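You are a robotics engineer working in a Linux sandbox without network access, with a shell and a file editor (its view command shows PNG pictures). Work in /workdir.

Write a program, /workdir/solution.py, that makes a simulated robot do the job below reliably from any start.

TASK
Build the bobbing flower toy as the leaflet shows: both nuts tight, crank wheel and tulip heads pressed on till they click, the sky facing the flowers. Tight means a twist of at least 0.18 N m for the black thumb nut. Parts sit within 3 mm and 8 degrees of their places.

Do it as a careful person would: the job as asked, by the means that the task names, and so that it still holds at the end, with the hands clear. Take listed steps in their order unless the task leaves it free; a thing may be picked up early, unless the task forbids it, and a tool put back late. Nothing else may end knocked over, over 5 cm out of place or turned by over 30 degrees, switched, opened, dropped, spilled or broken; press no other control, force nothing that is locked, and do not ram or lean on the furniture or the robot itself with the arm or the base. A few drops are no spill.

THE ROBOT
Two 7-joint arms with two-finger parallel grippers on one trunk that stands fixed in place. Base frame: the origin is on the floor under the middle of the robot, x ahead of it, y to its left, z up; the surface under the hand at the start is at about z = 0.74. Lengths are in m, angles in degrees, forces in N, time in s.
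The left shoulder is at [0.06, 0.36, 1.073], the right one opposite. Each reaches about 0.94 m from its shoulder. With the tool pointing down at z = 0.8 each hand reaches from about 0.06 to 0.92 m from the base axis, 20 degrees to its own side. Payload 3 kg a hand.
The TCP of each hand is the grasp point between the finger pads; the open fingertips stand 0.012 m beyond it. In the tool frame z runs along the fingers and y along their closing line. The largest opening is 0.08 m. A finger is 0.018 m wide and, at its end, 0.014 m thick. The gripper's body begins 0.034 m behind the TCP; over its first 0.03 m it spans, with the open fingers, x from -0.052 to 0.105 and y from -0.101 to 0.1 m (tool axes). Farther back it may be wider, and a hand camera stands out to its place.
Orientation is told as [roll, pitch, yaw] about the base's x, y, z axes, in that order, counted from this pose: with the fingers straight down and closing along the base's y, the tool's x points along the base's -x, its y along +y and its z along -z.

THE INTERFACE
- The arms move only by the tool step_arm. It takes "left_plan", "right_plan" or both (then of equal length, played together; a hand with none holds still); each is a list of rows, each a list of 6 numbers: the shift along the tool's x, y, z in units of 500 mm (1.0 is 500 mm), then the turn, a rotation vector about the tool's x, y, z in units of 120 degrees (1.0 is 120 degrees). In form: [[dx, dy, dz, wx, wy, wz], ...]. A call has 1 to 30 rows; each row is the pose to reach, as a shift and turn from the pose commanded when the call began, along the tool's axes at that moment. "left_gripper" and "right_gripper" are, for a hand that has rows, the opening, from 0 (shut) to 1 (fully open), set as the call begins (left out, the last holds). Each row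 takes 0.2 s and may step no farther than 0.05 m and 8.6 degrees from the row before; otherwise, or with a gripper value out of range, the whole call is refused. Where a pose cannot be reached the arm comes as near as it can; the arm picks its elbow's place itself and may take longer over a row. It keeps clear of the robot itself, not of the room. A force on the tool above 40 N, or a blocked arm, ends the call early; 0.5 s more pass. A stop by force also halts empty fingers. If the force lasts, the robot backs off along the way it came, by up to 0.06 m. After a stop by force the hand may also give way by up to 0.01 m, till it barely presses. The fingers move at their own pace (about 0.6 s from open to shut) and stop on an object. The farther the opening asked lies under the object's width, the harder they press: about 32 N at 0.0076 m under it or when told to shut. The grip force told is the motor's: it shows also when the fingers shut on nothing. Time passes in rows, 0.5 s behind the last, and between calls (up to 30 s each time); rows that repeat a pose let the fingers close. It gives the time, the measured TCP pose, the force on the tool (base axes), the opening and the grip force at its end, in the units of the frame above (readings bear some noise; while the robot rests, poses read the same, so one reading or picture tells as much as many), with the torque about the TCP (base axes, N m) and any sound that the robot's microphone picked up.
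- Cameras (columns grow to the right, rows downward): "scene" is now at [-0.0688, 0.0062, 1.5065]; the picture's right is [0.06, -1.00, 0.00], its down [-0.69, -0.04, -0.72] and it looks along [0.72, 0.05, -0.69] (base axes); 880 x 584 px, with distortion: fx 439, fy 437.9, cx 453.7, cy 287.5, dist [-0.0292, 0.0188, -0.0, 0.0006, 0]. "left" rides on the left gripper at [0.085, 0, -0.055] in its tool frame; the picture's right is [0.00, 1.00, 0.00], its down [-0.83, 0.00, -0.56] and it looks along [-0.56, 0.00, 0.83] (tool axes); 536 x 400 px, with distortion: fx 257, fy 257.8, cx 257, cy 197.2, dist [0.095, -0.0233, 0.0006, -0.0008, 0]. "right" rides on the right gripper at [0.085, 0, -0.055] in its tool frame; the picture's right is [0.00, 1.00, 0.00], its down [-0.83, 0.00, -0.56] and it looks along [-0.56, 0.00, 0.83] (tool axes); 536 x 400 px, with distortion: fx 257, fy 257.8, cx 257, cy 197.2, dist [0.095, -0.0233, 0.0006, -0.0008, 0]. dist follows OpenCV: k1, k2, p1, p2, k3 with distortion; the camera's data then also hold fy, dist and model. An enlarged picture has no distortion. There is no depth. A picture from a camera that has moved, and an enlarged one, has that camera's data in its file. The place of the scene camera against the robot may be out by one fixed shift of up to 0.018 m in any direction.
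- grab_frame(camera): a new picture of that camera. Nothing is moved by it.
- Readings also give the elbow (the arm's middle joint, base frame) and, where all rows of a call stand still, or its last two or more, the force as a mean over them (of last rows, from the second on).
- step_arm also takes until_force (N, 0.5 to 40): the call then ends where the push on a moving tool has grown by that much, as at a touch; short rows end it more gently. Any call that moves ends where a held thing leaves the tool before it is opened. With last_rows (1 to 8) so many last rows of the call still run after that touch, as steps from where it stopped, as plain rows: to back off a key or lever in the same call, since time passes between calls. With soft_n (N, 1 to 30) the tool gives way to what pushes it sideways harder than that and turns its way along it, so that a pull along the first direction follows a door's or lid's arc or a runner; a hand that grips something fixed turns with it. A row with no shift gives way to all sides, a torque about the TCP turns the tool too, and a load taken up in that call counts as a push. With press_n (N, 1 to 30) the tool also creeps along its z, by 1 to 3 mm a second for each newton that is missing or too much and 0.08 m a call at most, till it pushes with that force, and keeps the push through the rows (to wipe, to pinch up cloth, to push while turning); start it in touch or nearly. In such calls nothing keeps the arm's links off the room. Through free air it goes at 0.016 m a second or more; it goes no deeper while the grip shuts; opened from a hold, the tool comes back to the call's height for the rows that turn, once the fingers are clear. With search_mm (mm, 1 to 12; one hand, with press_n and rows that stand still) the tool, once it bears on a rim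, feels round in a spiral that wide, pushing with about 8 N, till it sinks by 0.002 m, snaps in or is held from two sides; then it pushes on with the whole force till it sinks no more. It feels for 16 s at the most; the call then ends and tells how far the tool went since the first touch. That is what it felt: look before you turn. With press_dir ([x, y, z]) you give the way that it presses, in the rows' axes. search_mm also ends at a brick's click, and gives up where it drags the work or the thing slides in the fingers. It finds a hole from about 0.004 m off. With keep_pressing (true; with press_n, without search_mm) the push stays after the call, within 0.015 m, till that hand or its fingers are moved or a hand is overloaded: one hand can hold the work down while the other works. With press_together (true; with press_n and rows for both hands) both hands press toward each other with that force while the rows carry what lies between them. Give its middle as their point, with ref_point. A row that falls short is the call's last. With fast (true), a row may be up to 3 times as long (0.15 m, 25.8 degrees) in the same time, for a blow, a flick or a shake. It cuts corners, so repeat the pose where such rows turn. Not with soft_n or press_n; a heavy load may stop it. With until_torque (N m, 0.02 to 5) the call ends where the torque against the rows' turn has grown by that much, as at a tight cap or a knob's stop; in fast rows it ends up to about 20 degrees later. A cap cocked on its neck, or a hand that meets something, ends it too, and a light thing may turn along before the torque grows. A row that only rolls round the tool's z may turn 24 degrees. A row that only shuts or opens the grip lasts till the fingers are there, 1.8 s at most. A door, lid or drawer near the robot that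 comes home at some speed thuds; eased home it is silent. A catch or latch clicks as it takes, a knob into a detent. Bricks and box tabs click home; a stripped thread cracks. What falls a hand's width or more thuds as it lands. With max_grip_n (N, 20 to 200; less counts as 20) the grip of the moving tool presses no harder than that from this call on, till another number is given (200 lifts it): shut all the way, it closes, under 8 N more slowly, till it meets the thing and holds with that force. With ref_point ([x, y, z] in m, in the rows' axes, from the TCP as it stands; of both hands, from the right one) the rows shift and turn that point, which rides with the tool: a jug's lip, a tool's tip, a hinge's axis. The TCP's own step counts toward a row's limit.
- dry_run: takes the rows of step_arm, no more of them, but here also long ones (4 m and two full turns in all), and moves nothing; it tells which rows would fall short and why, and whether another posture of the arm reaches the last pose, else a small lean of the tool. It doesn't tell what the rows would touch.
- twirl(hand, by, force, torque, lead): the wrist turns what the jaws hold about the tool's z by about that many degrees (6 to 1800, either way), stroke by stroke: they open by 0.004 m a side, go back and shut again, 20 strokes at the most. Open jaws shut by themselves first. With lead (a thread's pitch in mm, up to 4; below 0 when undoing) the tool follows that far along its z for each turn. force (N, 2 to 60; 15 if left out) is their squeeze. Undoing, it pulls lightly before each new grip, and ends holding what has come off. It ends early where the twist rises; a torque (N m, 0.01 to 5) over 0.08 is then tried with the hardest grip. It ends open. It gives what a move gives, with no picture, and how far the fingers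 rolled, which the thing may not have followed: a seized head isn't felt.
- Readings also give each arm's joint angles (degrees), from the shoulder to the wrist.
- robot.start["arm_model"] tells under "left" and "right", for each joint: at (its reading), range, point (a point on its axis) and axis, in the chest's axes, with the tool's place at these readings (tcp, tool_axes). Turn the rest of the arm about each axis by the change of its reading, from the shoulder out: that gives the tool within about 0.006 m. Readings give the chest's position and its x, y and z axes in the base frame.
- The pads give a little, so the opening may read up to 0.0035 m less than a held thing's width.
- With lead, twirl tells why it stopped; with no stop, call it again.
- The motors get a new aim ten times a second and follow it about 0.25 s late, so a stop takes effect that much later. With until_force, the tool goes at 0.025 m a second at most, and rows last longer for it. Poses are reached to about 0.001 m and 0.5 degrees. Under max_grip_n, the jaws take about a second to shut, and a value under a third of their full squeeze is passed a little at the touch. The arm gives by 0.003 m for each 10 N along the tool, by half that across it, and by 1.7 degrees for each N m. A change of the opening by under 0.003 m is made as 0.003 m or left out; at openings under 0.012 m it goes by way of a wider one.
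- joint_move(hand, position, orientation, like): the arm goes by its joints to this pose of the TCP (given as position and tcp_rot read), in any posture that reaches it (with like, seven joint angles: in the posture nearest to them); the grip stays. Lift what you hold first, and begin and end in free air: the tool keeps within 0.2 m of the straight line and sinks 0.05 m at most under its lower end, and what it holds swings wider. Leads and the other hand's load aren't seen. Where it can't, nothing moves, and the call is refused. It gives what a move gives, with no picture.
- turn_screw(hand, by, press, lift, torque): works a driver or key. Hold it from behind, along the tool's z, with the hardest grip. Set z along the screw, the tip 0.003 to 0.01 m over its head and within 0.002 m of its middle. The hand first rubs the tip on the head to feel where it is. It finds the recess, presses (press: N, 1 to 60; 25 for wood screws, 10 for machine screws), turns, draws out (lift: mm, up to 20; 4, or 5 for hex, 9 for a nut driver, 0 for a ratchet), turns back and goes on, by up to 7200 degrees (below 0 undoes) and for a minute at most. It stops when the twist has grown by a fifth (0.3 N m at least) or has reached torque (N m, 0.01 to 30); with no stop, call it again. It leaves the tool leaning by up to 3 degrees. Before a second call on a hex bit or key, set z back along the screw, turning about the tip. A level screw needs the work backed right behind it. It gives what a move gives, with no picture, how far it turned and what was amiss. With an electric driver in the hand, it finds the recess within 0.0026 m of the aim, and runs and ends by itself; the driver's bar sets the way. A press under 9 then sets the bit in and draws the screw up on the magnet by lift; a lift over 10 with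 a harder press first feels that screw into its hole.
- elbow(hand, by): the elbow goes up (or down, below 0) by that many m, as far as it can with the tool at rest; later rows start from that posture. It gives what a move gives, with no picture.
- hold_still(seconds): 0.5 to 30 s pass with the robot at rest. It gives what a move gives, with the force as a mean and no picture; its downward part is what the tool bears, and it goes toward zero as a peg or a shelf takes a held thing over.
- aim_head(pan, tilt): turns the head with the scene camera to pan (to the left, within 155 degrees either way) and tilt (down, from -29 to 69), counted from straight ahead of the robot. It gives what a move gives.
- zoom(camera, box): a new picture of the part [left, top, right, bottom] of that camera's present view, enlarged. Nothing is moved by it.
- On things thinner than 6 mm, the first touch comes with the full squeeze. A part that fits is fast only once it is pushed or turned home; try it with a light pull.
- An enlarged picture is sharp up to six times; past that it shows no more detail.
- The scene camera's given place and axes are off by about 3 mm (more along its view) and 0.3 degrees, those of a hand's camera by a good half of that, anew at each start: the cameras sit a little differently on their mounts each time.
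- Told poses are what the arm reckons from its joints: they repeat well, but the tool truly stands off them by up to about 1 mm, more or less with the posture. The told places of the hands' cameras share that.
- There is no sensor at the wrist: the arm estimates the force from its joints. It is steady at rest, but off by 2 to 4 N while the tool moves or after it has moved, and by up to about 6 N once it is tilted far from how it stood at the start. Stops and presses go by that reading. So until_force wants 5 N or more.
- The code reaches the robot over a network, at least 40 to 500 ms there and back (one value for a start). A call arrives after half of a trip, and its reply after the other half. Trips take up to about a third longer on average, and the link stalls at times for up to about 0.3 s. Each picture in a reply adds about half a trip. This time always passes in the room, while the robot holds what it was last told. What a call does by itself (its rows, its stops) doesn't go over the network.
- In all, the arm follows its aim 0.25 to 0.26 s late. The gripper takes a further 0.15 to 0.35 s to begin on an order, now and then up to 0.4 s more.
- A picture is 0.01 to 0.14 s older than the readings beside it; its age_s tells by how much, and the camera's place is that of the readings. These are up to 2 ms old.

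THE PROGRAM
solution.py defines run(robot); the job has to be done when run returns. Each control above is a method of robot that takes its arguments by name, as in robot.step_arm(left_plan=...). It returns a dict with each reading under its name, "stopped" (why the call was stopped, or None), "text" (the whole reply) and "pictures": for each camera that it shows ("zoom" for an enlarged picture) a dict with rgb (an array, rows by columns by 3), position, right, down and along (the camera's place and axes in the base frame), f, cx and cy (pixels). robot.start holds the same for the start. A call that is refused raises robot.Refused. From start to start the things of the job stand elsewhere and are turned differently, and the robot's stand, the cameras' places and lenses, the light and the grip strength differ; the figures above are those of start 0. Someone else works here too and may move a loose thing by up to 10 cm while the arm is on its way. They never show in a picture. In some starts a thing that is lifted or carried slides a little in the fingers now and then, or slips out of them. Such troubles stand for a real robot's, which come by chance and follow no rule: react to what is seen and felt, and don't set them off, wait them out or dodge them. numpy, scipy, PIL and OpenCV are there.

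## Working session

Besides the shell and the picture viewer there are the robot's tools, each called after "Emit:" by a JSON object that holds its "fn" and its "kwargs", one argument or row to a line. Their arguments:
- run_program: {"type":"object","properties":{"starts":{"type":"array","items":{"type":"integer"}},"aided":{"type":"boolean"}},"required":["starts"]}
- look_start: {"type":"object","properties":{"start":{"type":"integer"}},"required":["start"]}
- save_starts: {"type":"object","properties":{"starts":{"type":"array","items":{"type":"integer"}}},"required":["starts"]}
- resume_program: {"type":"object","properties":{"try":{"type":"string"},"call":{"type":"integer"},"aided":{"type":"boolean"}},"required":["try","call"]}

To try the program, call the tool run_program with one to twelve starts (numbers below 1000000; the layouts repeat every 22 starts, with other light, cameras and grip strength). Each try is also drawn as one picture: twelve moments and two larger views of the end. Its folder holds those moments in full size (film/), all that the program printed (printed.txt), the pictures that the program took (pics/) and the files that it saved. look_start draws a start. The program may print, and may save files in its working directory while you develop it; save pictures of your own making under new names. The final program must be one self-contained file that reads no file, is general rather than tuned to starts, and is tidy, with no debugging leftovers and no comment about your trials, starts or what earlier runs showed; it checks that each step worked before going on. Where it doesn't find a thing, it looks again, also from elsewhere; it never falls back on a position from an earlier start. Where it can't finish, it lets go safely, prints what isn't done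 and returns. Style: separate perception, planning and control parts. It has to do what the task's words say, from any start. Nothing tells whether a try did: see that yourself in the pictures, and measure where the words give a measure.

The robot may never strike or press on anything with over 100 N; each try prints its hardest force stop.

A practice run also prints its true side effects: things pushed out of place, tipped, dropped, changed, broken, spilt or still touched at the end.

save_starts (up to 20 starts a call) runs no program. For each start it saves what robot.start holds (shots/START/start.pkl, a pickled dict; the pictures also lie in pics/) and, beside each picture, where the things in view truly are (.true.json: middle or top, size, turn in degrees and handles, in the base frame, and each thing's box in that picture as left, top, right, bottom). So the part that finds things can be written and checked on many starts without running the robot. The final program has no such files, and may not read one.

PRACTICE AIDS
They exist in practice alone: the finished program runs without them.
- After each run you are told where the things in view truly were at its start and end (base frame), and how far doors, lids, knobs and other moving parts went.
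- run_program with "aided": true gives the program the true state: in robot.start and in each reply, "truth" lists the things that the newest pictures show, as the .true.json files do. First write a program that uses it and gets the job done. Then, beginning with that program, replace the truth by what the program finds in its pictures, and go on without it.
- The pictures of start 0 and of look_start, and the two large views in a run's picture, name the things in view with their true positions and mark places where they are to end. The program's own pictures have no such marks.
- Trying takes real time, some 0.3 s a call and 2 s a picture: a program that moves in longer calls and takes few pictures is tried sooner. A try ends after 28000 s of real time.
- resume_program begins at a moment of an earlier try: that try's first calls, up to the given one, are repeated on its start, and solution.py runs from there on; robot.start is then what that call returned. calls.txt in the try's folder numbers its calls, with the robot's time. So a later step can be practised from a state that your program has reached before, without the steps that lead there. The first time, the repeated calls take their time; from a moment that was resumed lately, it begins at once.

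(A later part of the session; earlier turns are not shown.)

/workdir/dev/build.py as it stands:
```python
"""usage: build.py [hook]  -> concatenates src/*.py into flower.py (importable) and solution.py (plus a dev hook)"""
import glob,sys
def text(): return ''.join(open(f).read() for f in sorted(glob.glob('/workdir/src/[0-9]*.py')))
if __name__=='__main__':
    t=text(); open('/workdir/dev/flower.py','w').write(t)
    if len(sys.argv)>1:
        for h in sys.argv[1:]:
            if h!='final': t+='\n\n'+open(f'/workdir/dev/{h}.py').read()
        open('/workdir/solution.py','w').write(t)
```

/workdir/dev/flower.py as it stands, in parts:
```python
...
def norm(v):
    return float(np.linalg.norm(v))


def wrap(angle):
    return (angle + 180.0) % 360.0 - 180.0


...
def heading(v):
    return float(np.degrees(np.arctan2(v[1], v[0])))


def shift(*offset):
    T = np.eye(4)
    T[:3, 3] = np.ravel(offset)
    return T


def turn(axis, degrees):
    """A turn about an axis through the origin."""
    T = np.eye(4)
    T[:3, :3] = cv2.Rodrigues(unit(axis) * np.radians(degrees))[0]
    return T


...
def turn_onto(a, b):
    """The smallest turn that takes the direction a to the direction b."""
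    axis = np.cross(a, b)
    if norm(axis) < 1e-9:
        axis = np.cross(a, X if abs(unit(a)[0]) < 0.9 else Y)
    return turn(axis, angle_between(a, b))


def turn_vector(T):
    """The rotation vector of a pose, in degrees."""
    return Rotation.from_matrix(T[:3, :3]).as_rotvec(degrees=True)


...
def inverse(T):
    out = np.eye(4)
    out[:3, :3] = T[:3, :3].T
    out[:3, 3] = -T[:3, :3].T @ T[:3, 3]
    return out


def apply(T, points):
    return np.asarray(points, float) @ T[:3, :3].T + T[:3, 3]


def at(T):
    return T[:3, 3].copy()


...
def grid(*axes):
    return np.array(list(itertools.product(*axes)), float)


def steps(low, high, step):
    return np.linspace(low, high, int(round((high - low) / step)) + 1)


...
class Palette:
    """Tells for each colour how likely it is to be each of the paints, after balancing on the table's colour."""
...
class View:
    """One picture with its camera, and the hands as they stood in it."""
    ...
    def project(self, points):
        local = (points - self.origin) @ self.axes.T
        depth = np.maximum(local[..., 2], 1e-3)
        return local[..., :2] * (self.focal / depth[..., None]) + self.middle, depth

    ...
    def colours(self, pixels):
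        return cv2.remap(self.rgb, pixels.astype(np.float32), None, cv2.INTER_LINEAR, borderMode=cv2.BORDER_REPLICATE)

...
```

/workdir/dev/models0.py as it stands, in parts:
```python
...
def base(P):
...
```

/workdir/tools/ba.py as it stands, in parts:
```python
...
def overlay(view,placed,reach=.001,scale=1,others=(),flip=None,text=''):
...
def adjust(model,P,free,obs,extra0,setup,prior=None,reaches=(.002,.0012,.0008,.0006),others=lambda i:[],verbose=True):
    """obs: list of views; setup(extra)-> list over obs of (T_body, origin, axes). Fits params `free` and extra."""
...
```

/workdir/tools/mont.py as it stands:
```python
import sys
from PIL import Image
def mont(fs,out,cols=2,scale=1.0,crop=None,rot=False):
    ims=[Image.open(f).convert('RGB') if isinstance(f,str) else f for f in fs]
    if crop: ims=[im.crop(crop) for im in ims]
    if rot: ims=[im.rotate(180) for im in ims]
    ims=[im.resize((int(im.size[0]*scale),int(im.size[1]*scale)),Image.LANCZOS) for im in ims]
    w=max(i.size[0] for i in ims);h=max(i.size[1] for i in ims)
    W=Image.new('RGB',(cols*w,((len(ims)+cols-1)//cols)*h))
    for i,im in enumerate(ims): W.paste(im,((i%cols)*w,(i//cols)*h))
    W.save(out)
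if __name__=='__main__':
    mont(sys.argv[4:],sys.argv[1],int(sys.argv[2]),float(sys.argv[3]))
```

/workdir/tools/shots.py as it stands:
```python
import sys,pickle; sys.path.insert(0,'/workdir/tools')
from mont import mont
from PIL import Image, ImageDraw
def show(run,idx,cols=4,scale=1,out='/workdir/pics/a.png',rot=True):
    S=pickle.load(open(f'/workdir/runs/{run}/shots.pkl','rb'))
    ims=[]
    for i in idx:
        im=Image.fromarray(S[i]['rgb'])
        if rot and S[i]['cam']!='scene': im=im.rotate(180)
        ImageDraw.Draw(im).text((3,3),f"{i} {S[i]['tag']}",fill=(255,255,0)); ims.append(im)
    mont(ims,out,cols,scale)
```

View /workdir/pics/a.png

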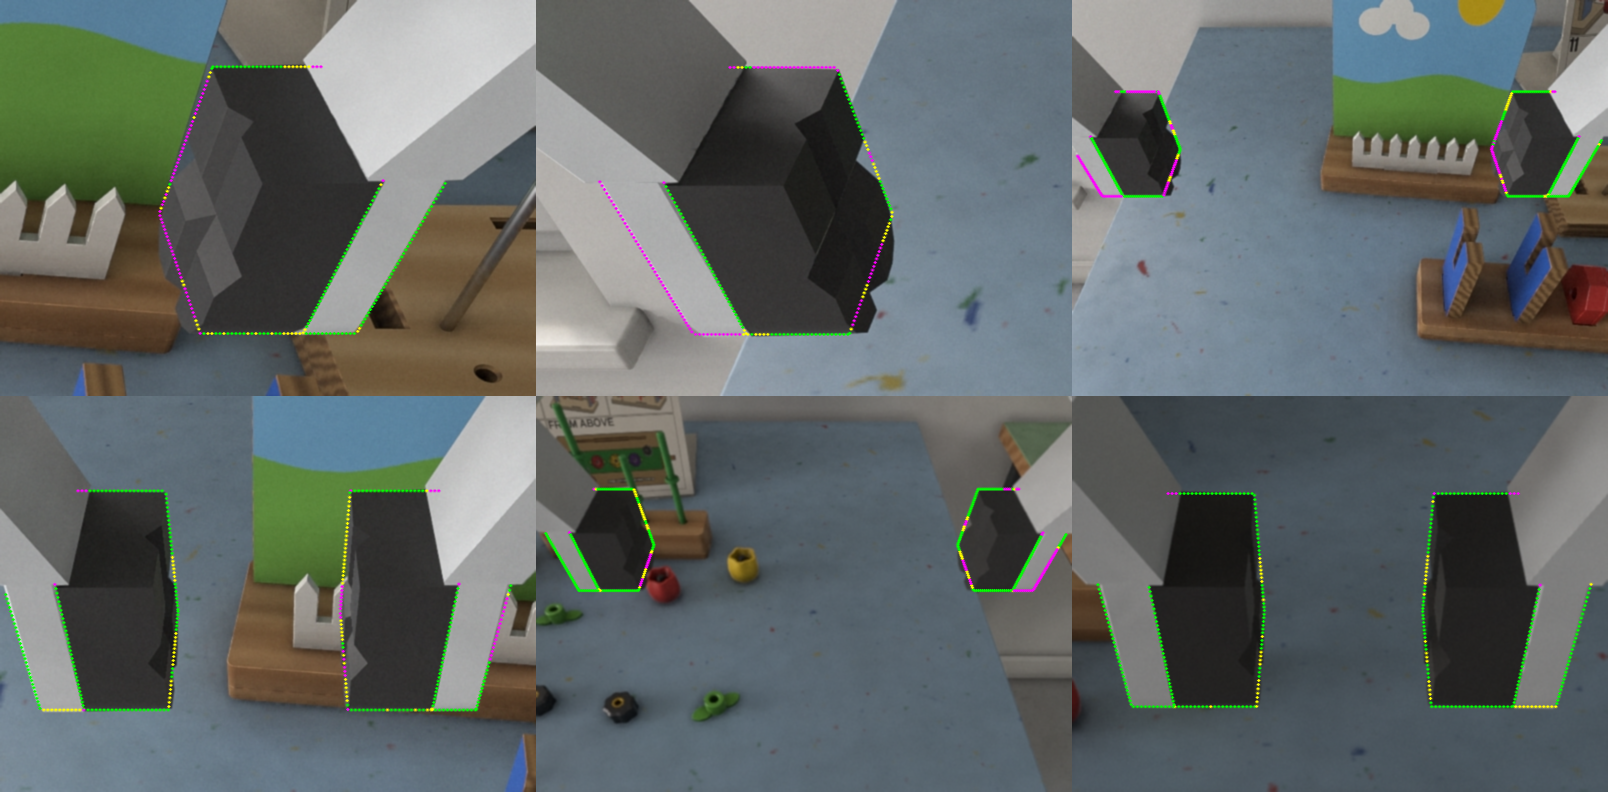

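```bash
cd /workdir
cat > src/50_planning.py <<'EOF'


# ======================================================================================================
# Planning
# ======================================================================================================

DOWN = np.diag([-1.0, 1.0, -1.0, 1.0])
SHOULDERS = {"left": np.array([0.06, 0.36, 1.073]), "right": np.array([0.06, -0.36, 1.073])}
MIDDLE_ROLL = {"left": -45.0, "right": 45.0}
LONGEST_STRETCH = 0.708
WIDEST_ROLL = 150.0
EYE = np.array([0.085, 0.0, -0.055])
EYE_AXES = np.array([[0.0, 1.0, 0.0], [-0.8261, 0.0, -0.5635], [-0.5635, 0.0, 0.8261]])


def tool_pose(position, yaw=0.0, lean=0.0, toward=None):
    """The tool turned by yaw from straight down, with its fingers leaning out toward a heading."""
    toward = yaw if toward is None else toward
    return shift(position) @ turn(Z, toward) @ turn(Y, -lean) @ turn(Z, yaw - toward) @ DOWN


def wrist(hand, T):
    """How far the arm is stretched (m) and its last joint is rolled from mid-range (degrees) at a tool pose."""
    back = (SHOULDERS[hand] - at(T) + 0.207 * T[:3, 2]) @ T[:3, :3]
    return float(np.hypot(np.hypot(back[0], back[1]) - 0.088, back[2])), wrap(heading(back) - MIDDLE_ROLL[hand])


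def reaches(hand, T):
    stretch, roll = wrist(hand, T)
    return 0.3 < stretch < LONGEST_STRETCH and abs(roll) < WIDEST_ROLL


def swing_and_yaw(T):
    swing = turn_onto(-Z, T[:3, 2])
    return turn_vector(swing), heading((inverse(swing) @ T @ DOWN)[:3, 0])


def glide(hand, start, goal, step, step_turn=7.5):
    """Poses along a straight line to the goal, yawing the way round that the wrist's range allows."""
    (swing0, yaw0), (swing1, yaw1) = swing_and_yaw(start), swing_and_yaw(goal)
    swept = wrap(heading(at(goal) - SHOULDERS[hand]) - heading(at(start) - SHOULDERS[hand]))
    about = wrist(hand, goal)[1] - wrist(hand, start)[1] + swept
    yawed = about + wrap(yaw1 - yaw0 - about)
    count = int(np.ceil(max(norm(at(goal) - at(start)) / step, (abs(yawed) + norm(swing1 - swing0)) / step_turn, 1)))
    poses = []
    for s in np.arange(1, count + 1) / count:
        swing = swing0 + s * (swing1 - swing0)
        poses.append(shift(at(start) + s * (at(goal) - at(start))) @ turn(swing, norm(swing))
                     @ turn(Z, yaw0 + s * yawed) @ DOWN)
    return poses
EOF
cat > dev/survey.py <<'EOF'
import pickle
class Bot:
    def __init__(s,robot): s.r=robot; s.st=robot.start; s.shots=[]; s.log=open('log.txt','w')
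    def call(s,name,**k):
        r=getattr(s.r,name)(**k)
        if 'left_position' in r: s.st=r
        if r.get('stopped') and 'as much as was asked' not in r['stopped']: print(name,'stopped:',r['stopped'][:150])
        s.log.write(f"{name} { {a:b for a,b in k.items() if 'plan' not in a} }\n{r['text']}\n\n"); s.log.flush()
        return r
    def pose(s,h):
        T=shift(s.st[h+'_position']); T[:3,:3]=Rotation.from_euler('xyz',s.st[h+'_tcp_rot'],degrees=True).as_matrix(); return T@DOWN
    def go(s,h,G,step=.04,grip=None,**k):
        if grip is not None: k[h+'_gripper']=grip/.08
        P=glide(h,s.pose(h),G,step)
        while P:
            A=inverse(s.pose(h)); rows=[list(np.r_[at(A@p)/.5,turn_vector(A@p)/120]) for p in P[:20]]; P=P[20:]
            r=s.call('step_arm',**{h+'_plan':rows},**k)
        return r
    def grip(s,h,w,**k): return s.call('step_arm',**{h+'_plan':[[0]*6],h+'_gripper':w/.08},**k)
    def snap(s,c,X=None,mag=1,tag='',box=None):
        if c=='scene':
            ref=s.call('grab_frame',camera='scene')['pictures']['scene']
            pos,ax,f,cx,cy,W,H=ref['position'],np.array([ref['right'],ref['down'],ref['along']]),ref['f'],ref['cx'],ref['cy'],880,584
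        else:
            T=s.pose(c); pos=apply(T,EYE); ax=EYE_AXES@T[:3,:3].T; f,cx,cy,W,H=257,257,197.2,536,400
        if box is None:
            d=ax@(np.array(X)-pos); u=cx+f*d[0]/d[2]; v=cy+f*d[1]/d[2]; w,h=W/mag/2,H/mag/2
            u=np.clip(u,w,W-w); v=np.clip(v,h,H-h); box=[int(round(u-w)),int(round(v-h)),int(round(u+w)),int(round(v+h))]
        p=s.call('zoom',camera=c,box=box)['pictures']['zoom']
        s.shots.append(dict(p,cam=c,tag=tag,tools={h:s.pose(h) for h in('left','right')},openings={h:s.st[h+'_opening'] for h in('left','right')},joints={h:s.st[h+'_joint angles'] for h in('left','right')}))
    def view(s,h,X,dist,yaw,look,size,tag,off=20):
        T=tool_pose([0,0,0],yaw,look-off); d=apply(turn(Z,yaw),[np.sin(np.radians(look)),0,-np.cos(np.radians(look))])
        T=shift(np.array(X)-dist*d-apply(T,EYE))@T
        if not reaches(h,T): s.log.write(f'unreachable {tag}\n'); return
        if abs(s.pose(h)[2,3]-T[2,3])>.02 or norm(at(T)-at(s.pose(h)))>.1:
            s.go(h,shift(0,0,max(0,.97-s.pose(h)[2,3]))@s.pose(h)); s.go(h,shift(0,0,max(0,.97-T[2,3]))@T)
        s.go(h,T,until_force=20) if T[2,3]<.9 else s.go(h,T)
        s.call('hold_still',seconds=.7); s.snap(h,X,float(np.clip(536/(257*size/dist),1,6)),tag)
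    def save(s,**k): pickle.dump(dict(shots=s.shots,**k),open('shots.pkl','wb'))
def truth(b):
    T=b.call('grab_frame',camera='scene')['truth']; return T['things'] if isinstance(T,dict) else T
EOF
cat > dev/s1.py <<'EOF'
def run(robot):
    b=Bot(robot)
    P={'left':tool_pose([.40,.55,1.0]),'right':tool_pose([.40,-.55,1.0])}
    for h in P: b.go(h,P[h])
    TR=truth(b); D={t['name']:np.array(t['centre']) for t in TR}
    b.snap('scene',[.72,.03,.78],2,'all'); b.snap('scene',[.75,.25,.78],4,'l'); b.snap('scene',[.72,.03,.78],4,'m'); b.snap('scene',[.75,-.2,.78],4,'r')
    B=D['crank toy base']*[1,1,0]+[0,0,.76]
    for h,sg in(('left',1),('right',-1)):
        b.go(h,tool_pose([.58,.5*sg,.88]))
        for o in(.08,.03):
            b.grip(h,o); b.call('hold_still',seconds=.7); b.snap(h,apply(b.pose(h),[0,0,.004]),1.6 if o>.05 else 3,'fingers')
        b.grip(h,.08)
        for dist,yaw,look in((.3,0,30),(.22,0,45),(.3,-sg*80,35),(.25,-sg*40,25),(.35,sg*30,40),(.3,-sg*60,50)): b.view(h,B,dist,yaw,look,.36,'base')
        for yaw,look in((0,20),(-sg*70,40)):
            b.view(h,D['green deck'],.22,yaw,look,.3,'deck'); b.view(h,D['camshaft'],.24,yaw,look,.3,'camshaft')
        if h=='left':
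            W=np.mean([t['centre'] for t in TR if t['name']=='blue side wall'],0)+[0,-.03,0]
            for yaw,look in((0,30),(-70,50),(70,45)): b.view(h,W,.22,yaw,look,.22,'wall')
            for yaw,look in((0,55),(-35,55),(20,40)): b.view(h,D['sky board']-[.03,0,.02],.36,yaw,look,.36,'sky'); b.snap(h,D['white fence'],4,'fence')
        else:
            for yaw,look in((0,60),(35,55),(-20,45)): b.view(h,D['short green stem']+[0,.023,.015],.27,yaw,look,.26,'stems'); b.snap(h,D['red toadstool'],6,'toadstool')
            for yaw,look in((0,30),(50,50)):
                b.view(h,[.79,-.23,.755],.22,yaw,look,.26,'tulips')
                b.view(h,D['black thumb nut'],.16,yaw,look,.06,'nut'); b.view(h,D['leaf pair'],.16,yaw,look,.07,'leaf')
        b.go(h,shift(0,0,.1)@b.pose(h)); b.go(h,P[h])
    b.save(truth=TR)
EOF
python dev/build.py survey s1
```

```text
(no output)
```

Emit:
{"fn": "run_program", "kwargs": {
  "starts": [1,4,5,8,9,10],
  "aided": true
}}

```text
start 1: the program ran to its end; ended at 344 s after 204 calls; force stops 0; side effects: none; picture: runs/010_start1/film.png
truly, at the start (base frame, m): crank toy base middle [0.789, 0.051, 0.798], turned -88.0 degrees; blue side wall middle [0.588, 0.389, 0.791], turned -58.0 degrees; blue side wall middle [0.618, 0.34, 0.791], turned -58.0 degrees; camshaft middle [0.671, 0.03, 0.773], turned 103.0 degrees; green deck middle [0.571, 0.092, 0.753], turned -86.0 degrees; medium green stem middle [0.865, -0.309, 0.809], turned -79.0 degrees; leaf pair middle [0.671, -0.159, 0.747], turned -108.0 degrees; long green stem middle [0.848, -0.219, 0.821], turned -79.0 degrees; leaf pair middle [0.656, -0.239, 0.747], turned -67.0 degrees; short green stem middle [0.857, -0.264, 0.798], turned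 -79.0 degrees; leaf pair middle [0.63, -0.338, 0.747], turned -86.0 degrees; red toadstool middle [0.839, -0.173, 0.784], turned -79.0 degrees; white fence middle [0.809, 0.355, 0.775], turned -106.0 degrees; sky board middle [0.868, 0.337, 0.852], turned -106.0 degrees; black thumb nut middle [0.576, -0.126, 0.748], turned -82.0 degrees; black thumb nut middle [0.589, -0.176, 0.748], turned -61.0 degrees
truly, at the end (base frame, m): crank toy base middle [0.789, 0.051, 0.798], turned -88.0 degrees; blue side wall middle [0.588, 0.389, 0.791], turned -58.0 degrees; blue side wall middle [0.618, 0.34, 0.791], turned -58.0 degrees; camshaft middle [0.671, 0.03, 0.773], turned 103.0 degrees; green deck middle [0.571, 0.092, 0.753], turned -86.0 degrees; medium green stem middle [0.865, -0.309, 0.809], turned -79.0 degrees; leaf pair middle [0.671, -0.159, 0.747], turned -108.0 degrees; long green stem middle [0.848, -0.219, 0.821], turned -79.0 degrees; leaf pair middle [0.656, -0.239, 0.747], turned -67.0 degrees; short green stem middle [0.857, -0.264, 0.798], turned -79.0 degrees; leaf pair middle [0.63, -0.338, 0.747], turned -86.0 degrees; red toadstool middle [0.839, -0.173, 0.784], turned -79.0 degrees; white fence middle [0.809, 0.355, 0.775], turned -106.0 degrees; sky board middle [0.868, 0.337, 0.852], turned -106.0 degrees; black thumb nut middle [0.576, -0.126, 0.748], turned -82.0 degrees; black thumb nut middle [0.589, -0.176, 0.748], turned -61.0 degrees

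start 4: the program ran to its end; ended at 247 s after 205 calls; force stops 0; side effects: none; picture: runs/010_start4/film.png
truly, at the start (base frame, m): crank toy base middle [0.793, 0.02, 0.798], turned -93.0 degrees; blue side wall middle [0.679, 0.39, 0.791], turned -75.0 degrees; blue side wall middle [0.694, 0.334, 0.791], turned -75.0 degrees; camshaft middle [0.672, 0.051, 0.773], turned 101.0 degrees; green deck middle [0.592, 0.027, 0.753], turned -92.0 degrees; medium green stem middle [0.822, -0.319, 0.809], turned -93.0 degrees; leaf pair middle [0.655, -0.168, 0.747], turned -134.0 degrees; long green stem middle [0.826, -0.227, 0.821], turned -93.0 degrees; leaf pair middle [0.683, -0.235, 0.747], turned -70.0 degrees; short green stem middle [0.824, -0.273, 0.798], turned -93.0 degrees; leaf pair middle [0.627, -0.332, 0.747], turned -52.0 degrees; red toadstool middle [0.828, -0.181, 0.784], turned -93.0 degrees; white fence middle [0.853, 0.35, 0.775], turned -71.0 degrees; sky board middle [0.912, 0.37, 0.852], turned -71.0 degrees; black thumb nut middle [0.548, -0.139, 0.748], turned -98.0 degrees; black thumb nut middle [0.627, -0.24, 0.748], turned -108.0 degrees
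truly, at the end (base frame, m): crank toy base middle [0.793, 0.02, 0.798], turned -93.0 degrees; blue side wall middle [0.679, 0.39, 0.791], turned -75.0 degrees; blue side wall middle [0.694, 0.334, 0.791], turned -75.0 degrees; camshaft middle [0.672, 0.051, 0.773], turned 101.0 degrees; green deck middle [0.592, 0.027, 0.753], turned -92.0 degrees; medium green stem middle [0.822, -0.319, 0.809], turned -93.0 degrees; leaf pair middle [0.655, -0.168, 0.747], turned -134.0 degrees; long green stem middle [0.826, -0.227, 0.821], turned -93.0 degrees; leaf pair middle [0.683, -0.235, 0.747], turned -70.0 degrees; short green stem middle [0.824, -0.273, 0.798], turned -93.0 degrees; leaf pair middle [0.627, -0.332, 0.747], turned -52.0 degrees; red toadstool middle [0.828, -0.181, 0.784], turned -93.0 degrees; white fence middle [0.853, 0.35, 0.775], turned -71.0 degrees; sky board middle [0.912, 0.37, 0.852], turned -71.0 degrees; black thumb nut middle [0.548, -0.139, 0.748], turned -98.0 degrees; black thumb nut middle [0.627, -0.24, 0.748], turned -108.0 degrees

start 5: the program ran to its end; ended at 306 s after 204 calls; force stops 0; side effects: none; picture: runs/010_start5/film.png
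truly, at the start (base frame, m): crank toy base middle [0.814, 0.054, 0.798], turned -94.0 degrees; blue side wall middle [0.63, 0.381, 0.791], turned -98.0 degrees; blue side wall middle [0.621, 0.324, 0.791], turned -98.0 degrees; camshaft middle [0.677, 0.07, 0.773], turned 101.0 degrees; green deck middle [0.582, 0.08, 0.753], turned -83.0 degrees; medium green stem middle [0.84, -0.297, 0.809], turned -92.0 degrees; leaf pair middle [0.698, -0.141, 0.747], turned -107.0 degrees; long green stem middle [0.843, -0.205, 0.821], turned -92.0 degrees; leaf pair middle [0.659, -0.227, 0.747], turned -85.0 degrees; short green stem middle [0.841, -0.251, 0.798], turned -92.0 degrees; leaf pair middle [0.684, -0.363, 0.747], turned -34.0 degrees; red toadstool middle [0.844, -0.159, 0.784], turned -92.0 degrees; white fence middle [0.817, 0.333, 0.775], turned -88.0 degrees; sky board middle [0.88, 0.335, 0.852], turned -88.0 degrees; black thumb nut middle [0.592, -0.092, 0.748], turned -57.0 degrees; black thumb nut middle [0.617, -0.193, 0.748], turned -81.0 degrees
truly, at the end (base frame, m): crank toy base middle [0.814, 0.054, 0.798], turned -94.0 degrees; blue side wall middle [0.63, 0.381, 0.791], turned -98.0 degrees; blue side wall middle [0.621, 0.324, 0.791], turned -98.0 degrees; camshaft middle [0.677, 0.07, 0.773], turned 101.0 degrees; green deck middle [0.582, 0.08, 0.753], turned -83.0 degrees; medium green stem middle [0.84, -0.297, 0.809], turned -92.0 degrees; leaf pair middle [0.698, -0.141, 0.747], turned -107.0 degrees; long green stem middle [0.843, -0.205, 0.821], turned -92.0 degrees; leaf pair middle [0.659, -0.227, 0.747], turned -85.0 degrees; short green stem middle [0.841, -0.251, 0.798], turned -92.0 degrees; leaf pair middle [0.684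, -0.363, 0.747], turned -34.0 degrees; red toadstool middle [0.844, -0.159, 0.784], turned -92.0 degrees; white fence middle [0.817, 0.333, 0.775], turned -88.0 degrees; sky board middle [0.88, 0.335, 0.852], turned -88.0 degrees; black thumb nut middle [0.592, -0.092, 0.748], turned -57.0 degrees; black thumb nut middle [0.617, -0.193, 0.748], turned -81.0 degrees

start 8: the program ran to its end; ended at 288 s after 204 calls; force stops 0; side effects: none; picture: runs/010_start8/film.png
truly, at the start (base frame, m): crank toy base middle [0.816, 0.042, 0.798], turned -83.0 degrees; blue side wall middle [0.686, 0.428, 0.791], turned -68.0 degrees; blue side wall middle [0.708, 0.374, 0.791], turned -68.0 degrees; camshaft middle [0.662, 0.08, 0.773], turned 97.0 degrees; green deck middle [0.566, 0.116, 0.753], turned -91.0 degrees; medium green stem middle [0.827, -0.343, 0.809], turned -93.0 degrees; leaf pair middle [0.633, -0.181, 0.747], turned -109.0 degrees; long green stem middle [0.832, -0.251, 0.821], turned -93.0 degrees; leaf pair middle [0.68, -0.22, 0.747], turned -80.0 degrees; short green stem middle [0.829, -0.297, 0.798], turned -93.0 degrees; leaf pair middle [0.62, -0.349, 0.747], turned -50.0 degrees; red toadstool middle [0.835, -0.205, 0.784], turned -93.0 degrees; white fence middle [0.852, 0.313, 0.775], turned -93.0 degrees; sky board middle [0.914, 0.31, 0.852], turned -93.0 degrees; black thumb nut middle [0.634, -0.102, 0.748], turned -87.0 degrees; black thumb nut middle [0.581, -0.2, 0.748], turned -118.0 degrees
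truly, at the end (base frame, m): crank toy base middle [0.816, 0.042, 0.798], turned -83.0 degrees; blue side wall middle [0.686, 0.428, 0.791], turned -68.0 degrees; blue side wall middle [0.708, 0.374, 0.791], turned -68.0 degrees; camshaft middle [0.662, 0.08, 0.773], turned 97.0 degrees; green deck middle [0.566, 0.116, 0.753], turned -91.0 degrees; medium green stem middle [0.827, -0.343, 0.809], turned -93.0 degrees; leaf pair middle [0.633, -0.181, 0.747], turned -109.0 degrees; long green stem middle [0.832, -0.251, 0.821], turned -93.0 degrees; leaf pair middle [0.68, -0.22, 0.747], turned -80.0 degrees; short green stem middle [0.829, -0.297, 0.798], turned -93.0 degrees; leaf pair middle [0.62, -0.349, 0.747], turned -50.0 degrees; red toadstool middle [0.835, -0.205, 0.784], turned -93.0 degrees; white fence middle [0.852, 0.313, 0.775], turned -93.0 degrees; sky board middle [0.914, 0.31, 0.852], turned -93.0 degrees; black thumb nut middle [0.634, -0.102, 0.748], turned -87.0 degrees; black thumb nut middle [0.581, -0.2, 0.748], turned -118.0 degrees

start 9: the program ran to its end; ended at 254 s after 204 calls; force stops 0; side effects: none; picture: runs/010_start9/film.png
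truly, at the start (base frame, m): crank toy base middle [0.807, 0.042, 0.798], turned -91.0 degrees; blue side wall middle [0.664, 0.384, 0.791], turned -85.0 degrees; blue side wall middle [0.668, 0.326, 0.791], turned -85.0 degrees; camshaft middle [0.675, 0.051, 0.773], turned 92.0 degrees; green deck middle [0.575, 0.038, 0.753], turned -96.0 degrees; medium green stem middle [0.84, -0.347, 0.809], turned -86.0 degrees; leaf pair middle [0.649, -0.152, 0.747], turned -106.0 degrees; long green stem middle [0.833, -0.255, 0.821], turned -86.0 degrees; leaf pair middle [0.622, -0.251, 0.747], turned -98.0 degrees; short green stem middle [0.837, -0.301, 0.798], turned -86.0 degrees; leaf pair middle [0.695, -0.282, 0.747], turned -45.0 degrees; red toadstool middle [0.83, -0.209, 0.784], turned -86.0 degrees; white fence middle [0.835, 0.306, 0.775], turned -57.0 degrees; sky board middle [0.887, 0.34, 0.852], turned -57.0 degrees; black thumb nut middle [0.556, -0.154, 0.748], turned -111.0 degrees; black thumb nut middle [0.738, -0.166, 0.748], turned -67.0 degrees
truly, at the end (base frame, m): crank toy base middle [0.807, 0.042, 0.798], turned -91.0 degrees; blue side wall middle [0.664, 0.384, 0.791], turned -85.0 degrees; blue side wall middle [0.668, 0.326, 0.791], turned -85.0 degrees; camshaft middle [0.675, 0.051, 0.773], turned 92.0 degrees; green deck middle [0.575, 0.038, 0.753], turned -96.0 degrees; medium green stem middle [0.84, -0.347, 0.809], turned -86.0 degrees; leaf pair middle [0.649, -0.152, 0.747], turned -106.0 degrees; long green stem middle [0.833, -0.255, 0.821], turned -86.0 degrees; leaf pair middle [0.622, -0.251, 0.747], turned -98.0 degrees; short green stem middle [0.837, -0.301, 0.798], turned -86.0 degrees; leaf pair middle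 [0.695, -0.282, 0.747], turned -45.0 degrees; red toadstool middle [0.83, -0.209, 0.784], turned -86.0 degrees; white fence middle [0.835, 0.306, 0.775], turned -57.0 degrees; sky board middle [0.887, 0.34, 0.852], turned -57.0 degrees; black thumb nut middle [0.556, -0.154, 0.748], turned -111.0 degrees; black thumb nut middle [0.738, -0.166, 0.748], turned -67.0 degrees

start 10: the program ran to its end; ended at 263 s after 200 calls; force stops 0; side effects: none; picture: runs/010_start10/film.png
truly, at the start (base frame, m): crank toy base middle [0.786, 0.044, 0.798], turned -91.0 degrees; blue side wall middle [0.573, 0.367, 0.791], turned -80.0 degrees; blue side wall middle [0.583, 0.31, 0.791], turned -80.0 degrees; camshaft middle [0.663, 0.043, 0.773], turned 100.0 degrees; green deck middle [0.59, 0.045, 0.753], turned -88.0 degrees; medium green stem middle [0.83, -0.317, 0.809], turned -89.0 degrees; leaf pair middle [0.685, -0.148, 0.747], turned -88.0 degrees; long green stem middle [0.827, -0.225, 0.821], turned -89.0 degrees; leaf pair middle [0.66, -0.249, 0.747], turned -52.0 degrees; short green stem middle [0.829, -0.271, 0.798], turned -89.0 degrees; leaf pair middle [0.588, -0.284, 0.747], turned -51.0 degrees; red toadstool middle [0.826, -0.179, 0.784], turned -89.0 degrees; white fence middle [0.895, 0.253, 0.775], turned -90.0 degrees; sky board middle [0.958, 0.254, 0.852], turned -90.0 degrees; black thumb nut middle [0.609, -0.138, 0.748], turned -114.0 degrees; black thumb nut middle [0.6, -0.192, 0.748], turned -108.0 degrees
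truly, at the end (base frame, m): crank toy base middle [0.786, 0.044, 0.798], turned -91.0 degrees; blue side wall middle [0.573, 0.367, 0.791], turned -80.0 degrees; blue side wall middle [0.583, 0.31, 0.791], turned -80.0 degrees; camshaft middle [0.663, 0.043, 0.773], turned 100.0 degrees; green deck middle [0.59, 0.045, 0.753], turned -88.0 degrees; medium green stem middle [0.83, -0.317, 0.809], turned -89.0 degrees; leaf pair middle [0.685, -0.148, 0.747], turned -88.0 degrees; long green stem middle [0.827, -0.225, 0.821], turned -89.0 degrees; leaf pair middle [0.66, -0.249, 0.747], turned -52.0 degrees; short green stem middle [0.829, -0.271, 0.798], turned -89.0 degrees; leaf pair middle [0.588, -0.284, 0.747], turned -51.0 degrees; red toadstool middle [0.826, -0.179, 0.784], turned -89.0 degrees; white fence middle [0.895, 0.253, 0.775], turned -90.0 degrees; sky board middle [0.958, 0.254, 0.852], turned -90.0 degrees; black thumb nut middle [0.609, -0.138, 0.748], turned -114.0 degrees; black thumb nut middle [0.6, -0.192, 0.748], turned -108.0 degrees
```

```bash
cd /workdir && cat > tools/data.py <<'EOF'
import sys,pickle; sys.path.insert(0,'/workdir/tools')
from ba import *
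def load(n,run='010'):
    d=pickle.load(open(f'/workdir/runs/{run}_start{n}/shots.pkl','rb')); S=d['shots']; pal={}
    for s in S:
        if s['cam'] not in pal:
            if s['cam']=='scene':
                v=View(s,'scene',None,0,0,[]); c=v.colours(v.project(grid(steps(.53,.9,.02),steps(-.45,.5,.02),[.74]))[0][None])[0]
            else: c=s['rgb'][:,150:380].reshape(-1,3)
            pal[s['cam']]=Palette(np.median(c,0)); pal[s['cam']].cloth=np.median(c,0)
    return S,pal,d.get('truth')
def tp(TR,name,k=0):
    t=[t for t in TR if t['name']==name][k]
    return shift(t['centre'][0],t['centre'][1],t['foot_top_z'][0])@turn(Z,t['yaw'])
EOF
python - <<'EOF'
import sys; sys.path.insert(0,'/workdir/tools')
from data import *
np.set_printoptions(suppress=True,linewidth=150)
for n in (1,4):
    S,pal,TR=load(n); print({k:p.cloth for k,p in pal.items()})
    for i,s in enumerate(S):
        if s['cam']!='scene' and s['tag'] in('base','fingers','wall','nut'):
            T=s['tools'][s['cam']]; A=np.eye(4); A[:3,:3]=(np.array([s['right'],s['down'],s['along']])@T[:3,:3]).T@EYE_AXES
            print(n,i,s['cam'],s['tag'],np.round((apply(inverse(T),s['position'])-EYE)*1000,1),np.round(turn_vector(A),2))
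S,pal,TR=load(4); print([(i,s['tag']) for i,s in enumerate(S)])
EOF
```

```text
{'scene': array([113.40861 , 119.971985, 113.25585 ], dtype=float32), 'left': array([137., 151., 161.]), 'right': array([ 99., 110., 119.])}
1 4 left fingers [ 0.3 -0.6  0.8] [0.   0.1  0.07]
1 5 left fingers [ 0.3 -0.6  0.7] [0.   0.1  0.07]
1 6 left base [ 0.2 -0.3  0.7] [0.07 0.12 0.12]
1 7 left base [ 0.4 -0.4  0.7] [0.03 0.11 0.04]
1 8 left base [-0.1 -0.3  1. ] [0.05 0.08 0.09]
1 9 left base [-0.1 -0.5  1.1] [0.04 0.11 0.05]
1 10 left base [ 0.9 -0.4  0.8] [0.06 0.06 0.06]
1 11 left base [ 0.3 -0.3  1. ] [0.04 0.09 0.06]
1 16 left wall [ 0.1 -0.4  0.8] [0.03 0.11 0.11]
1 17 left wall [ 0.  -0.4  0.9] [0.11 0.08 0.05]
1 18 left wall [ 1.1 -0.3  0.6] [-0.05  0.1   0.06]
1 25 right fingers [-0.9 -0.8 -0. ] [-0.01  0.12  0.1 ]
1 26 right fingers [-0.9 -0.7 -0. ] [-0.01  0.12  0.09]
1 27 right base [-0.8 -0.6  0.1] [0.08 0.12 0.07]
1 28 right base [-0.6 -0.5  0.2] [0.05 0.07 0.04]
1 29 right base [ 0.7 -1.  -0.1] [0.02 0.08 0.07]
1 30 right base [-1.  -0.   0.6] [0.09 0.12 0.07]
1 31 right base [ 0.2 -1.2 -0.2] [-0.    0.07  0.13]
1 43 right nut [-0.9 -0.6  0. ] [0.05 0.08 0.08]
1 46 right nut [-0.1 -1.1 -0.2] [0.05 0.16 0.07]
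{'scene': array([75.14798 , 79.46966 , 83.478264], dtype=float32), 'left': array([118., 123., 132.]), 'right': array([ 83.,  94., 108.])}
4 4 left fingers [-0.3 -0.4  0.8] [0.04 0.06 0.05]
4 5 left fingers [-0.4 -0.4  0.7] [0.03 0.06 0.05]
4 6 left base [-0.6 -0.3  0.6] [0.08 0.06 0.04]
4 7 left base [ 0.2 -0.4  0.9] [0.01 0.1  0.04]
4 8 left base [0.1 0.4 0.8] [0.03 0.07 0.07]
4 9 left base [-0.2  0.   1. ] [-0.    0.04  0.03]
4 10 left base [-0.2 -0.3  0.9] [0.06 0.11 0.1 ]
4 11 left base [0.3 0.3 0.7] [-0.01  0.08  0.08]
4 16 left wall [-0.4 -0.2  0.8] [0.09 0.02 0.06]
4 17 left wall [0.4 0.3 0.7] [0.05 0.01 0.1 ]
4 18 left wall [ 0.7 -0.   0.8] [0.11 0.07 0.07]
4 25 right fingers [-0.6  0.6 -0.1] [0.01 0.05 0.06]
4 26 right fingers [-0.6  0.6 -0.1] [0.01 0.05 0.06]
4 27 right base [-0.7  0.7  0.1] [0.02 0.04 0.12]
4 28 right base [-0.6  0.8  0.4] [0.05 0.02 0.06]
4 29 right base [-0.4 -0.6  0.6] [0.08 0.1  0.07]
4 30 right base [-0.7 -0.  -0.2] [0.05 0.12 0.12]
4 31 right base [-0.2  0.8  0.3] [0.05 0.07 0.02]
4 32 right base [-0.5 -0.4  0.3] [0.08 0.16 0.01]
4 44 right nut [-0.5  0.2  0.1] [0.01 0.07 0.08]
4 47 right nut [-0.6 -0.3  0.5] [0.09 0.11 0.05]
[(0, 'all'), (1, 'l'), (2, 'm'), (3, 'r'), (4, 'fingers'), (5, 'fingers'), (6, 'base'), (7, 'base'), (8, 'base'), (9, 'base'), (10, 'base'), (11, 'base'), (12, 'deck'), (13, 'camshaft'), (14, 'deck'), (15, 'camshaft'), (16, 'wall'), (17, 'wall'), (18, 'wall'), (19, 'sky'), (20, 'fence'), (21, 'sky'), (22, 'fence'), (23, 'sky'), (24, 'fence'), (25, 'fingers'), (26, 'fingers'), (27, 'base'), (28, 'base'), (29, 'base'), (30, 'base'), (31, 'base'), (32, 'base'), (33, 'deck'), (34, 'camshaft'), (35, 'deck'), (36, 'camshaft'), (37, 'stems'), (38, 'toadstool'), (39, 'stems'), (40, 'toadstool'), (41, 'stems'), (42, 'toadstool'),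 (43, 'tulips'), (44, 'nut'), (45, 'leaf'), (46, 'tulips'), (47, 'nut'), (48, 'leaf')]
```

```bash
cd /workdir && cat > /tmp/t2.py <<'EOF'
import sys; sys.path.insert(0,'/workdir/tools')
from data import *
import models0 as m, time
np.set_printoptions(suppress=True,linewidth=150,precision=2)
ims=[]; Ps=[]
for n in (1,4,5,8,9,10):
    S,pal,TR=load(n)
    for h in('left','right'):
        sh=[s for s in S if s['cam']==h and s['tag']=='base']
        T0=tp(TR,'crank toy base'); base=m.base(m.base.P)
        init=[]
        for mode in 'AB':
            obs=[View(s,h,pal[h],np.zeros(3),.002,[]) for s in sh]
            ax0=[v.axes.copy() for v in obs]
            def setup(e):
                T=T0@six([e[0],e[1],e[2],0,0,e[3]]); out=[]
                for s,a in zip(sh,ax0):
                    K=s['tools'][h]; D=six(e[4:10])
                    o=(np.array(s['position']) if mode=='A' else apply(K,EYE))+K[:3,:3]@at(D)
                    a=a@K[:3,:3] if mode=='A' else EYE_AXES
                    out.append((T,o,a@D[:3,:3].T@K[:3,:3].T))
                return out
            P,e=adjust(m.base,m.base.P,[],obs,np.zeros(10),setup,prior=lambda e:e/[5,5,2,2,3,3,3,.4,.4,.4],reaches=(.005,.003,.002),verbose=False)
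            print(n,h,mode,end=' ')
            P,e=adjust(m.base,m.base.P,[],obs,e,setup,prior=lambda e:e/[5,5,2,2,3,3,3,.4,.4,.4],reaches=(.0015,.001))
            print('    ',e)
        if n==4: ims+=[overlay(v,[(base,setup(e)[0][0])]) for v in obs[:3]]
mont(ims,'/workdir/pics/a.png',3)
EOF
time python /tmp/t2.py
```

```text
1 left A n 2264 median |r| 0.46 {}
     [ 0.71 -0.47 -0.73  0.22  1.06  1.56  0.05 -0.1  -0.08  0.05]
1 left B n 2262 median |r| 0.47 {}
     [ 0.31 -0.33 -0.09  0.21  1.06  1.63  0.24 -0.03  0.04  0.14]
1 right A n 1803 median |r| 0.56 {}
     [ 0.81  1.72  2.08  0.51 -0.49 -0.15 -0.5   0.17 -0.05 -0.18]
1 right B n 1793 median |r| 0.48 {}
     [ 0.16  0.96  1.56  0.3  -0.26  0.48 -0.08  0.29  0.04  0.09]
4 left A n 2092 median |r| 0.5 {}
     [ 0.5   0.28 -1.23  0.07  1.74 -0.05 -2.2  -0.    0.22  0.34]
4 left B n 2098 median |r| 0.64 {}
     [ 0.39 -0.38  0.6   0.11  1.93 -0.32 -3.15  0.01  0.23  0.38]
4 right A n 2207 median |r| 0.51 {}
     [-0.89  0.9   0.18  0.59  1.9  -1.38 -1.79 -0.21 -0.15 -0.31]
4 right B n 2203 median |r| 0.66 {}
     [-0.6  -0.25  0.46  0.44  1.69 -0.31 -2.35 -0.08  0.04 -0.07]
5 left A n 2186 median |r| 0.74 {}
     [-0.88 -0.63 -1.46 -0.03 -2.54  3.61  0.08  0.13 -0.07  0.19]
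5 left B n 2175 median |r| 0.66 {}
     [ 0.23 -0.46 -0.66  0.03 -3.16  2.97  0.06  0.02  0.16  0.07]
5 right A n 1814 median |r| 0.58 {}
     [-0.64 -1.2  -0.3  -0.01  0.58  1.75  0.57 -0.05  0.18  0.03]
5 right B n 1824 median |r| 0.67 {}
     [ 0.44 -0.03  1.56  0.15  0.14  0.73 -1.08 -0.18  0.26 -0.18]
8 left A n 2295 median |r| 0.72 {}
     [-0.4   0.72  0.35 -0.44  0.76  1.12 -0.5  -0.03 -0.13 -0.01]
8 left B n 2276 median |r| 0.61 {}
     [ 0.22  0.62  0.34 -0.26  0.86  0.42  0.2  -0.09 -0.02 -0.1 ]
8 right A n 1962 median |r| 0.58 {}
     [-0.75  0.08  0.69 -0.32 -0.94  0.25  1.88 -0.15  0.02 -0.21]
8 right B n 1964 median |r| 0.58 {}
     [ 0.11  0.65 -0.66 -0.45 -0.49  0.54  3.35 -0.14  0.09 -0.03]
9 left A n 2245 median |r| 0.7 {}
     [-2.41 -1.01 -0.86  0.09 -1.15  0.15  0.64  0.18 -0.16  0.15]
9 left B n 2275 median |r| 0.66 {}
     [-1.66 -0.44 -1.07  0.33 -1.02 -1.33  1.66 -0.01  0.02 -0.06]
9 right A n 1908 median |r| 0.43 {}
     [ 0.27 -0.94  0.58  0.01 -0.2   1.35  0.4   0.14  0.17 -0.06]
9 right B n 1912 median |r| 0.44 {}
     [-0.56 -0.2   0.84  0.09 -0.33  0.61  0.26  0.03  0.25 -0.1 ]
10 left A n 2297 median |r| 0.57 {}
     [-1.    0.16 -0.1   0.23  0.59  0.9  -4.8   0.08  0.16  0.19]
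10 left B n 2330 median |r| 0.58 {}
     [-0.04  0.34  0.51  0.36  0.77 -0.38 -4.54 -0.04  0.28  0.16]
10 right A n 1577 median |r| 0.57 {}
     [ 0.34 -0.36 -0.08  0.35 -0.44 -0.47 -0.67  0.07 -0.04 -0.04]
10 right B n 1590 median |r| 0.57 {}
     [ 0.69  0.62 -0.17  0.37 -0.6  -1.75 -0.47 -0.09  0.04  0.01]
real	0m24.827s
user	0m44.301s
sys	0m0.453s
```

View /workdir/pics/a.png

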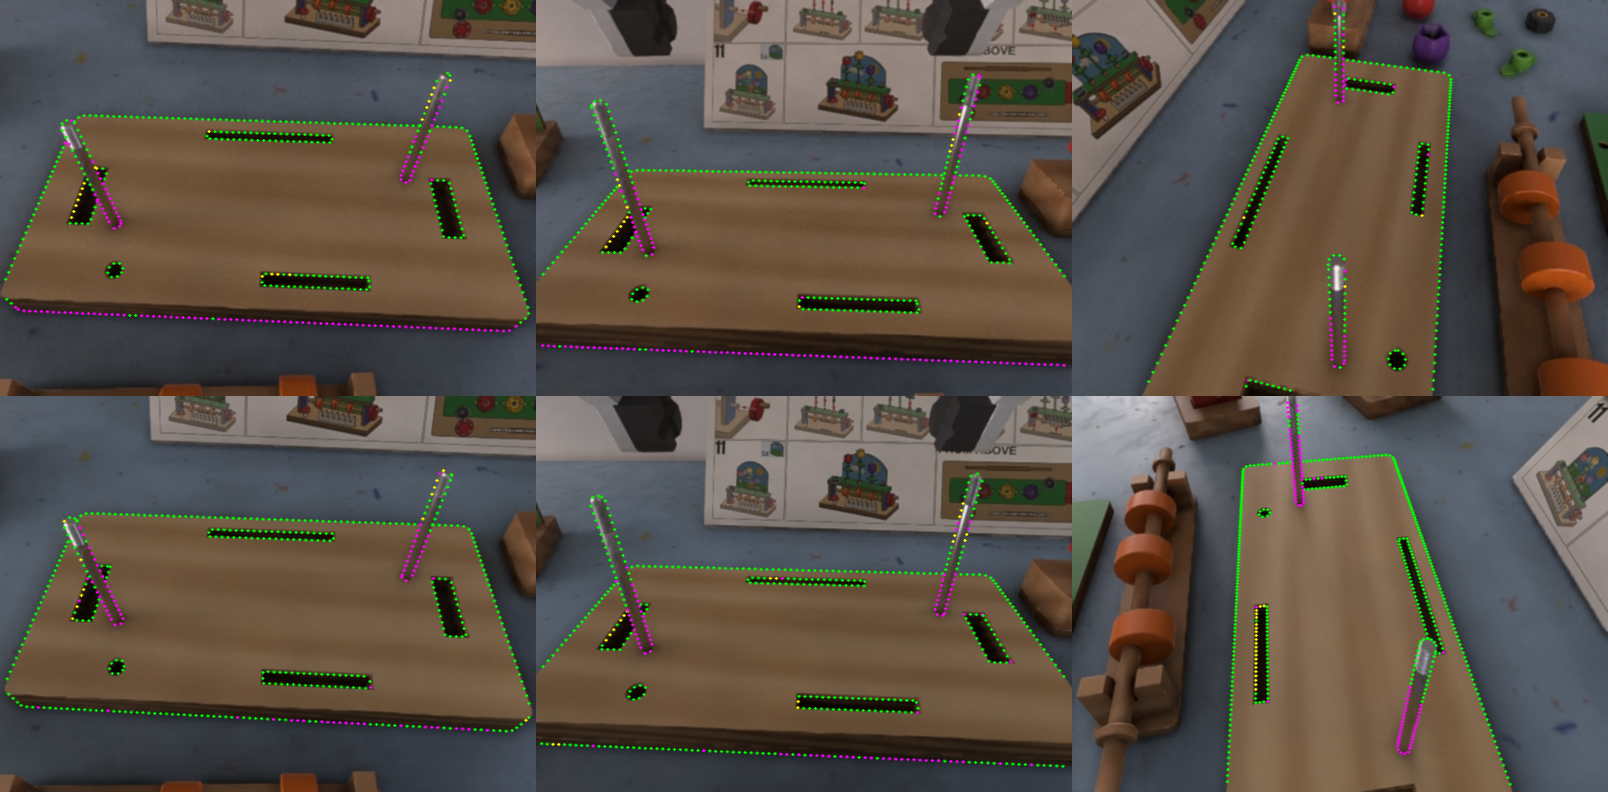

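```bash
cd /workdir && python -c "
import sys; sys.path.insert(0,'tools')
from shots import show
show('010_start8',[16,17,18,37,38,40,43,46,47,48,13,15],3,1,'pics/a.png')
"
```

```text
Traceback (most recent call last):
  File "<string>", line 4, in <module>
    show('010_start8',[16,17,18,37,38,40,43,46,47,48,13,15],3,1,'pics/a.png')
    ~~~~^^^^^^^^^^^^^^^^^^^^^^^^^^^^^^^^^^^^^^^^^^^^^^^^^^^^^^^^^^^^^^^^^^^^^
  File "/workdir/tools/shots.py", line 8, in show
    im=Image.fromarray(S[i]['rgb'])
                       ~^^^
KeyError: 16
```

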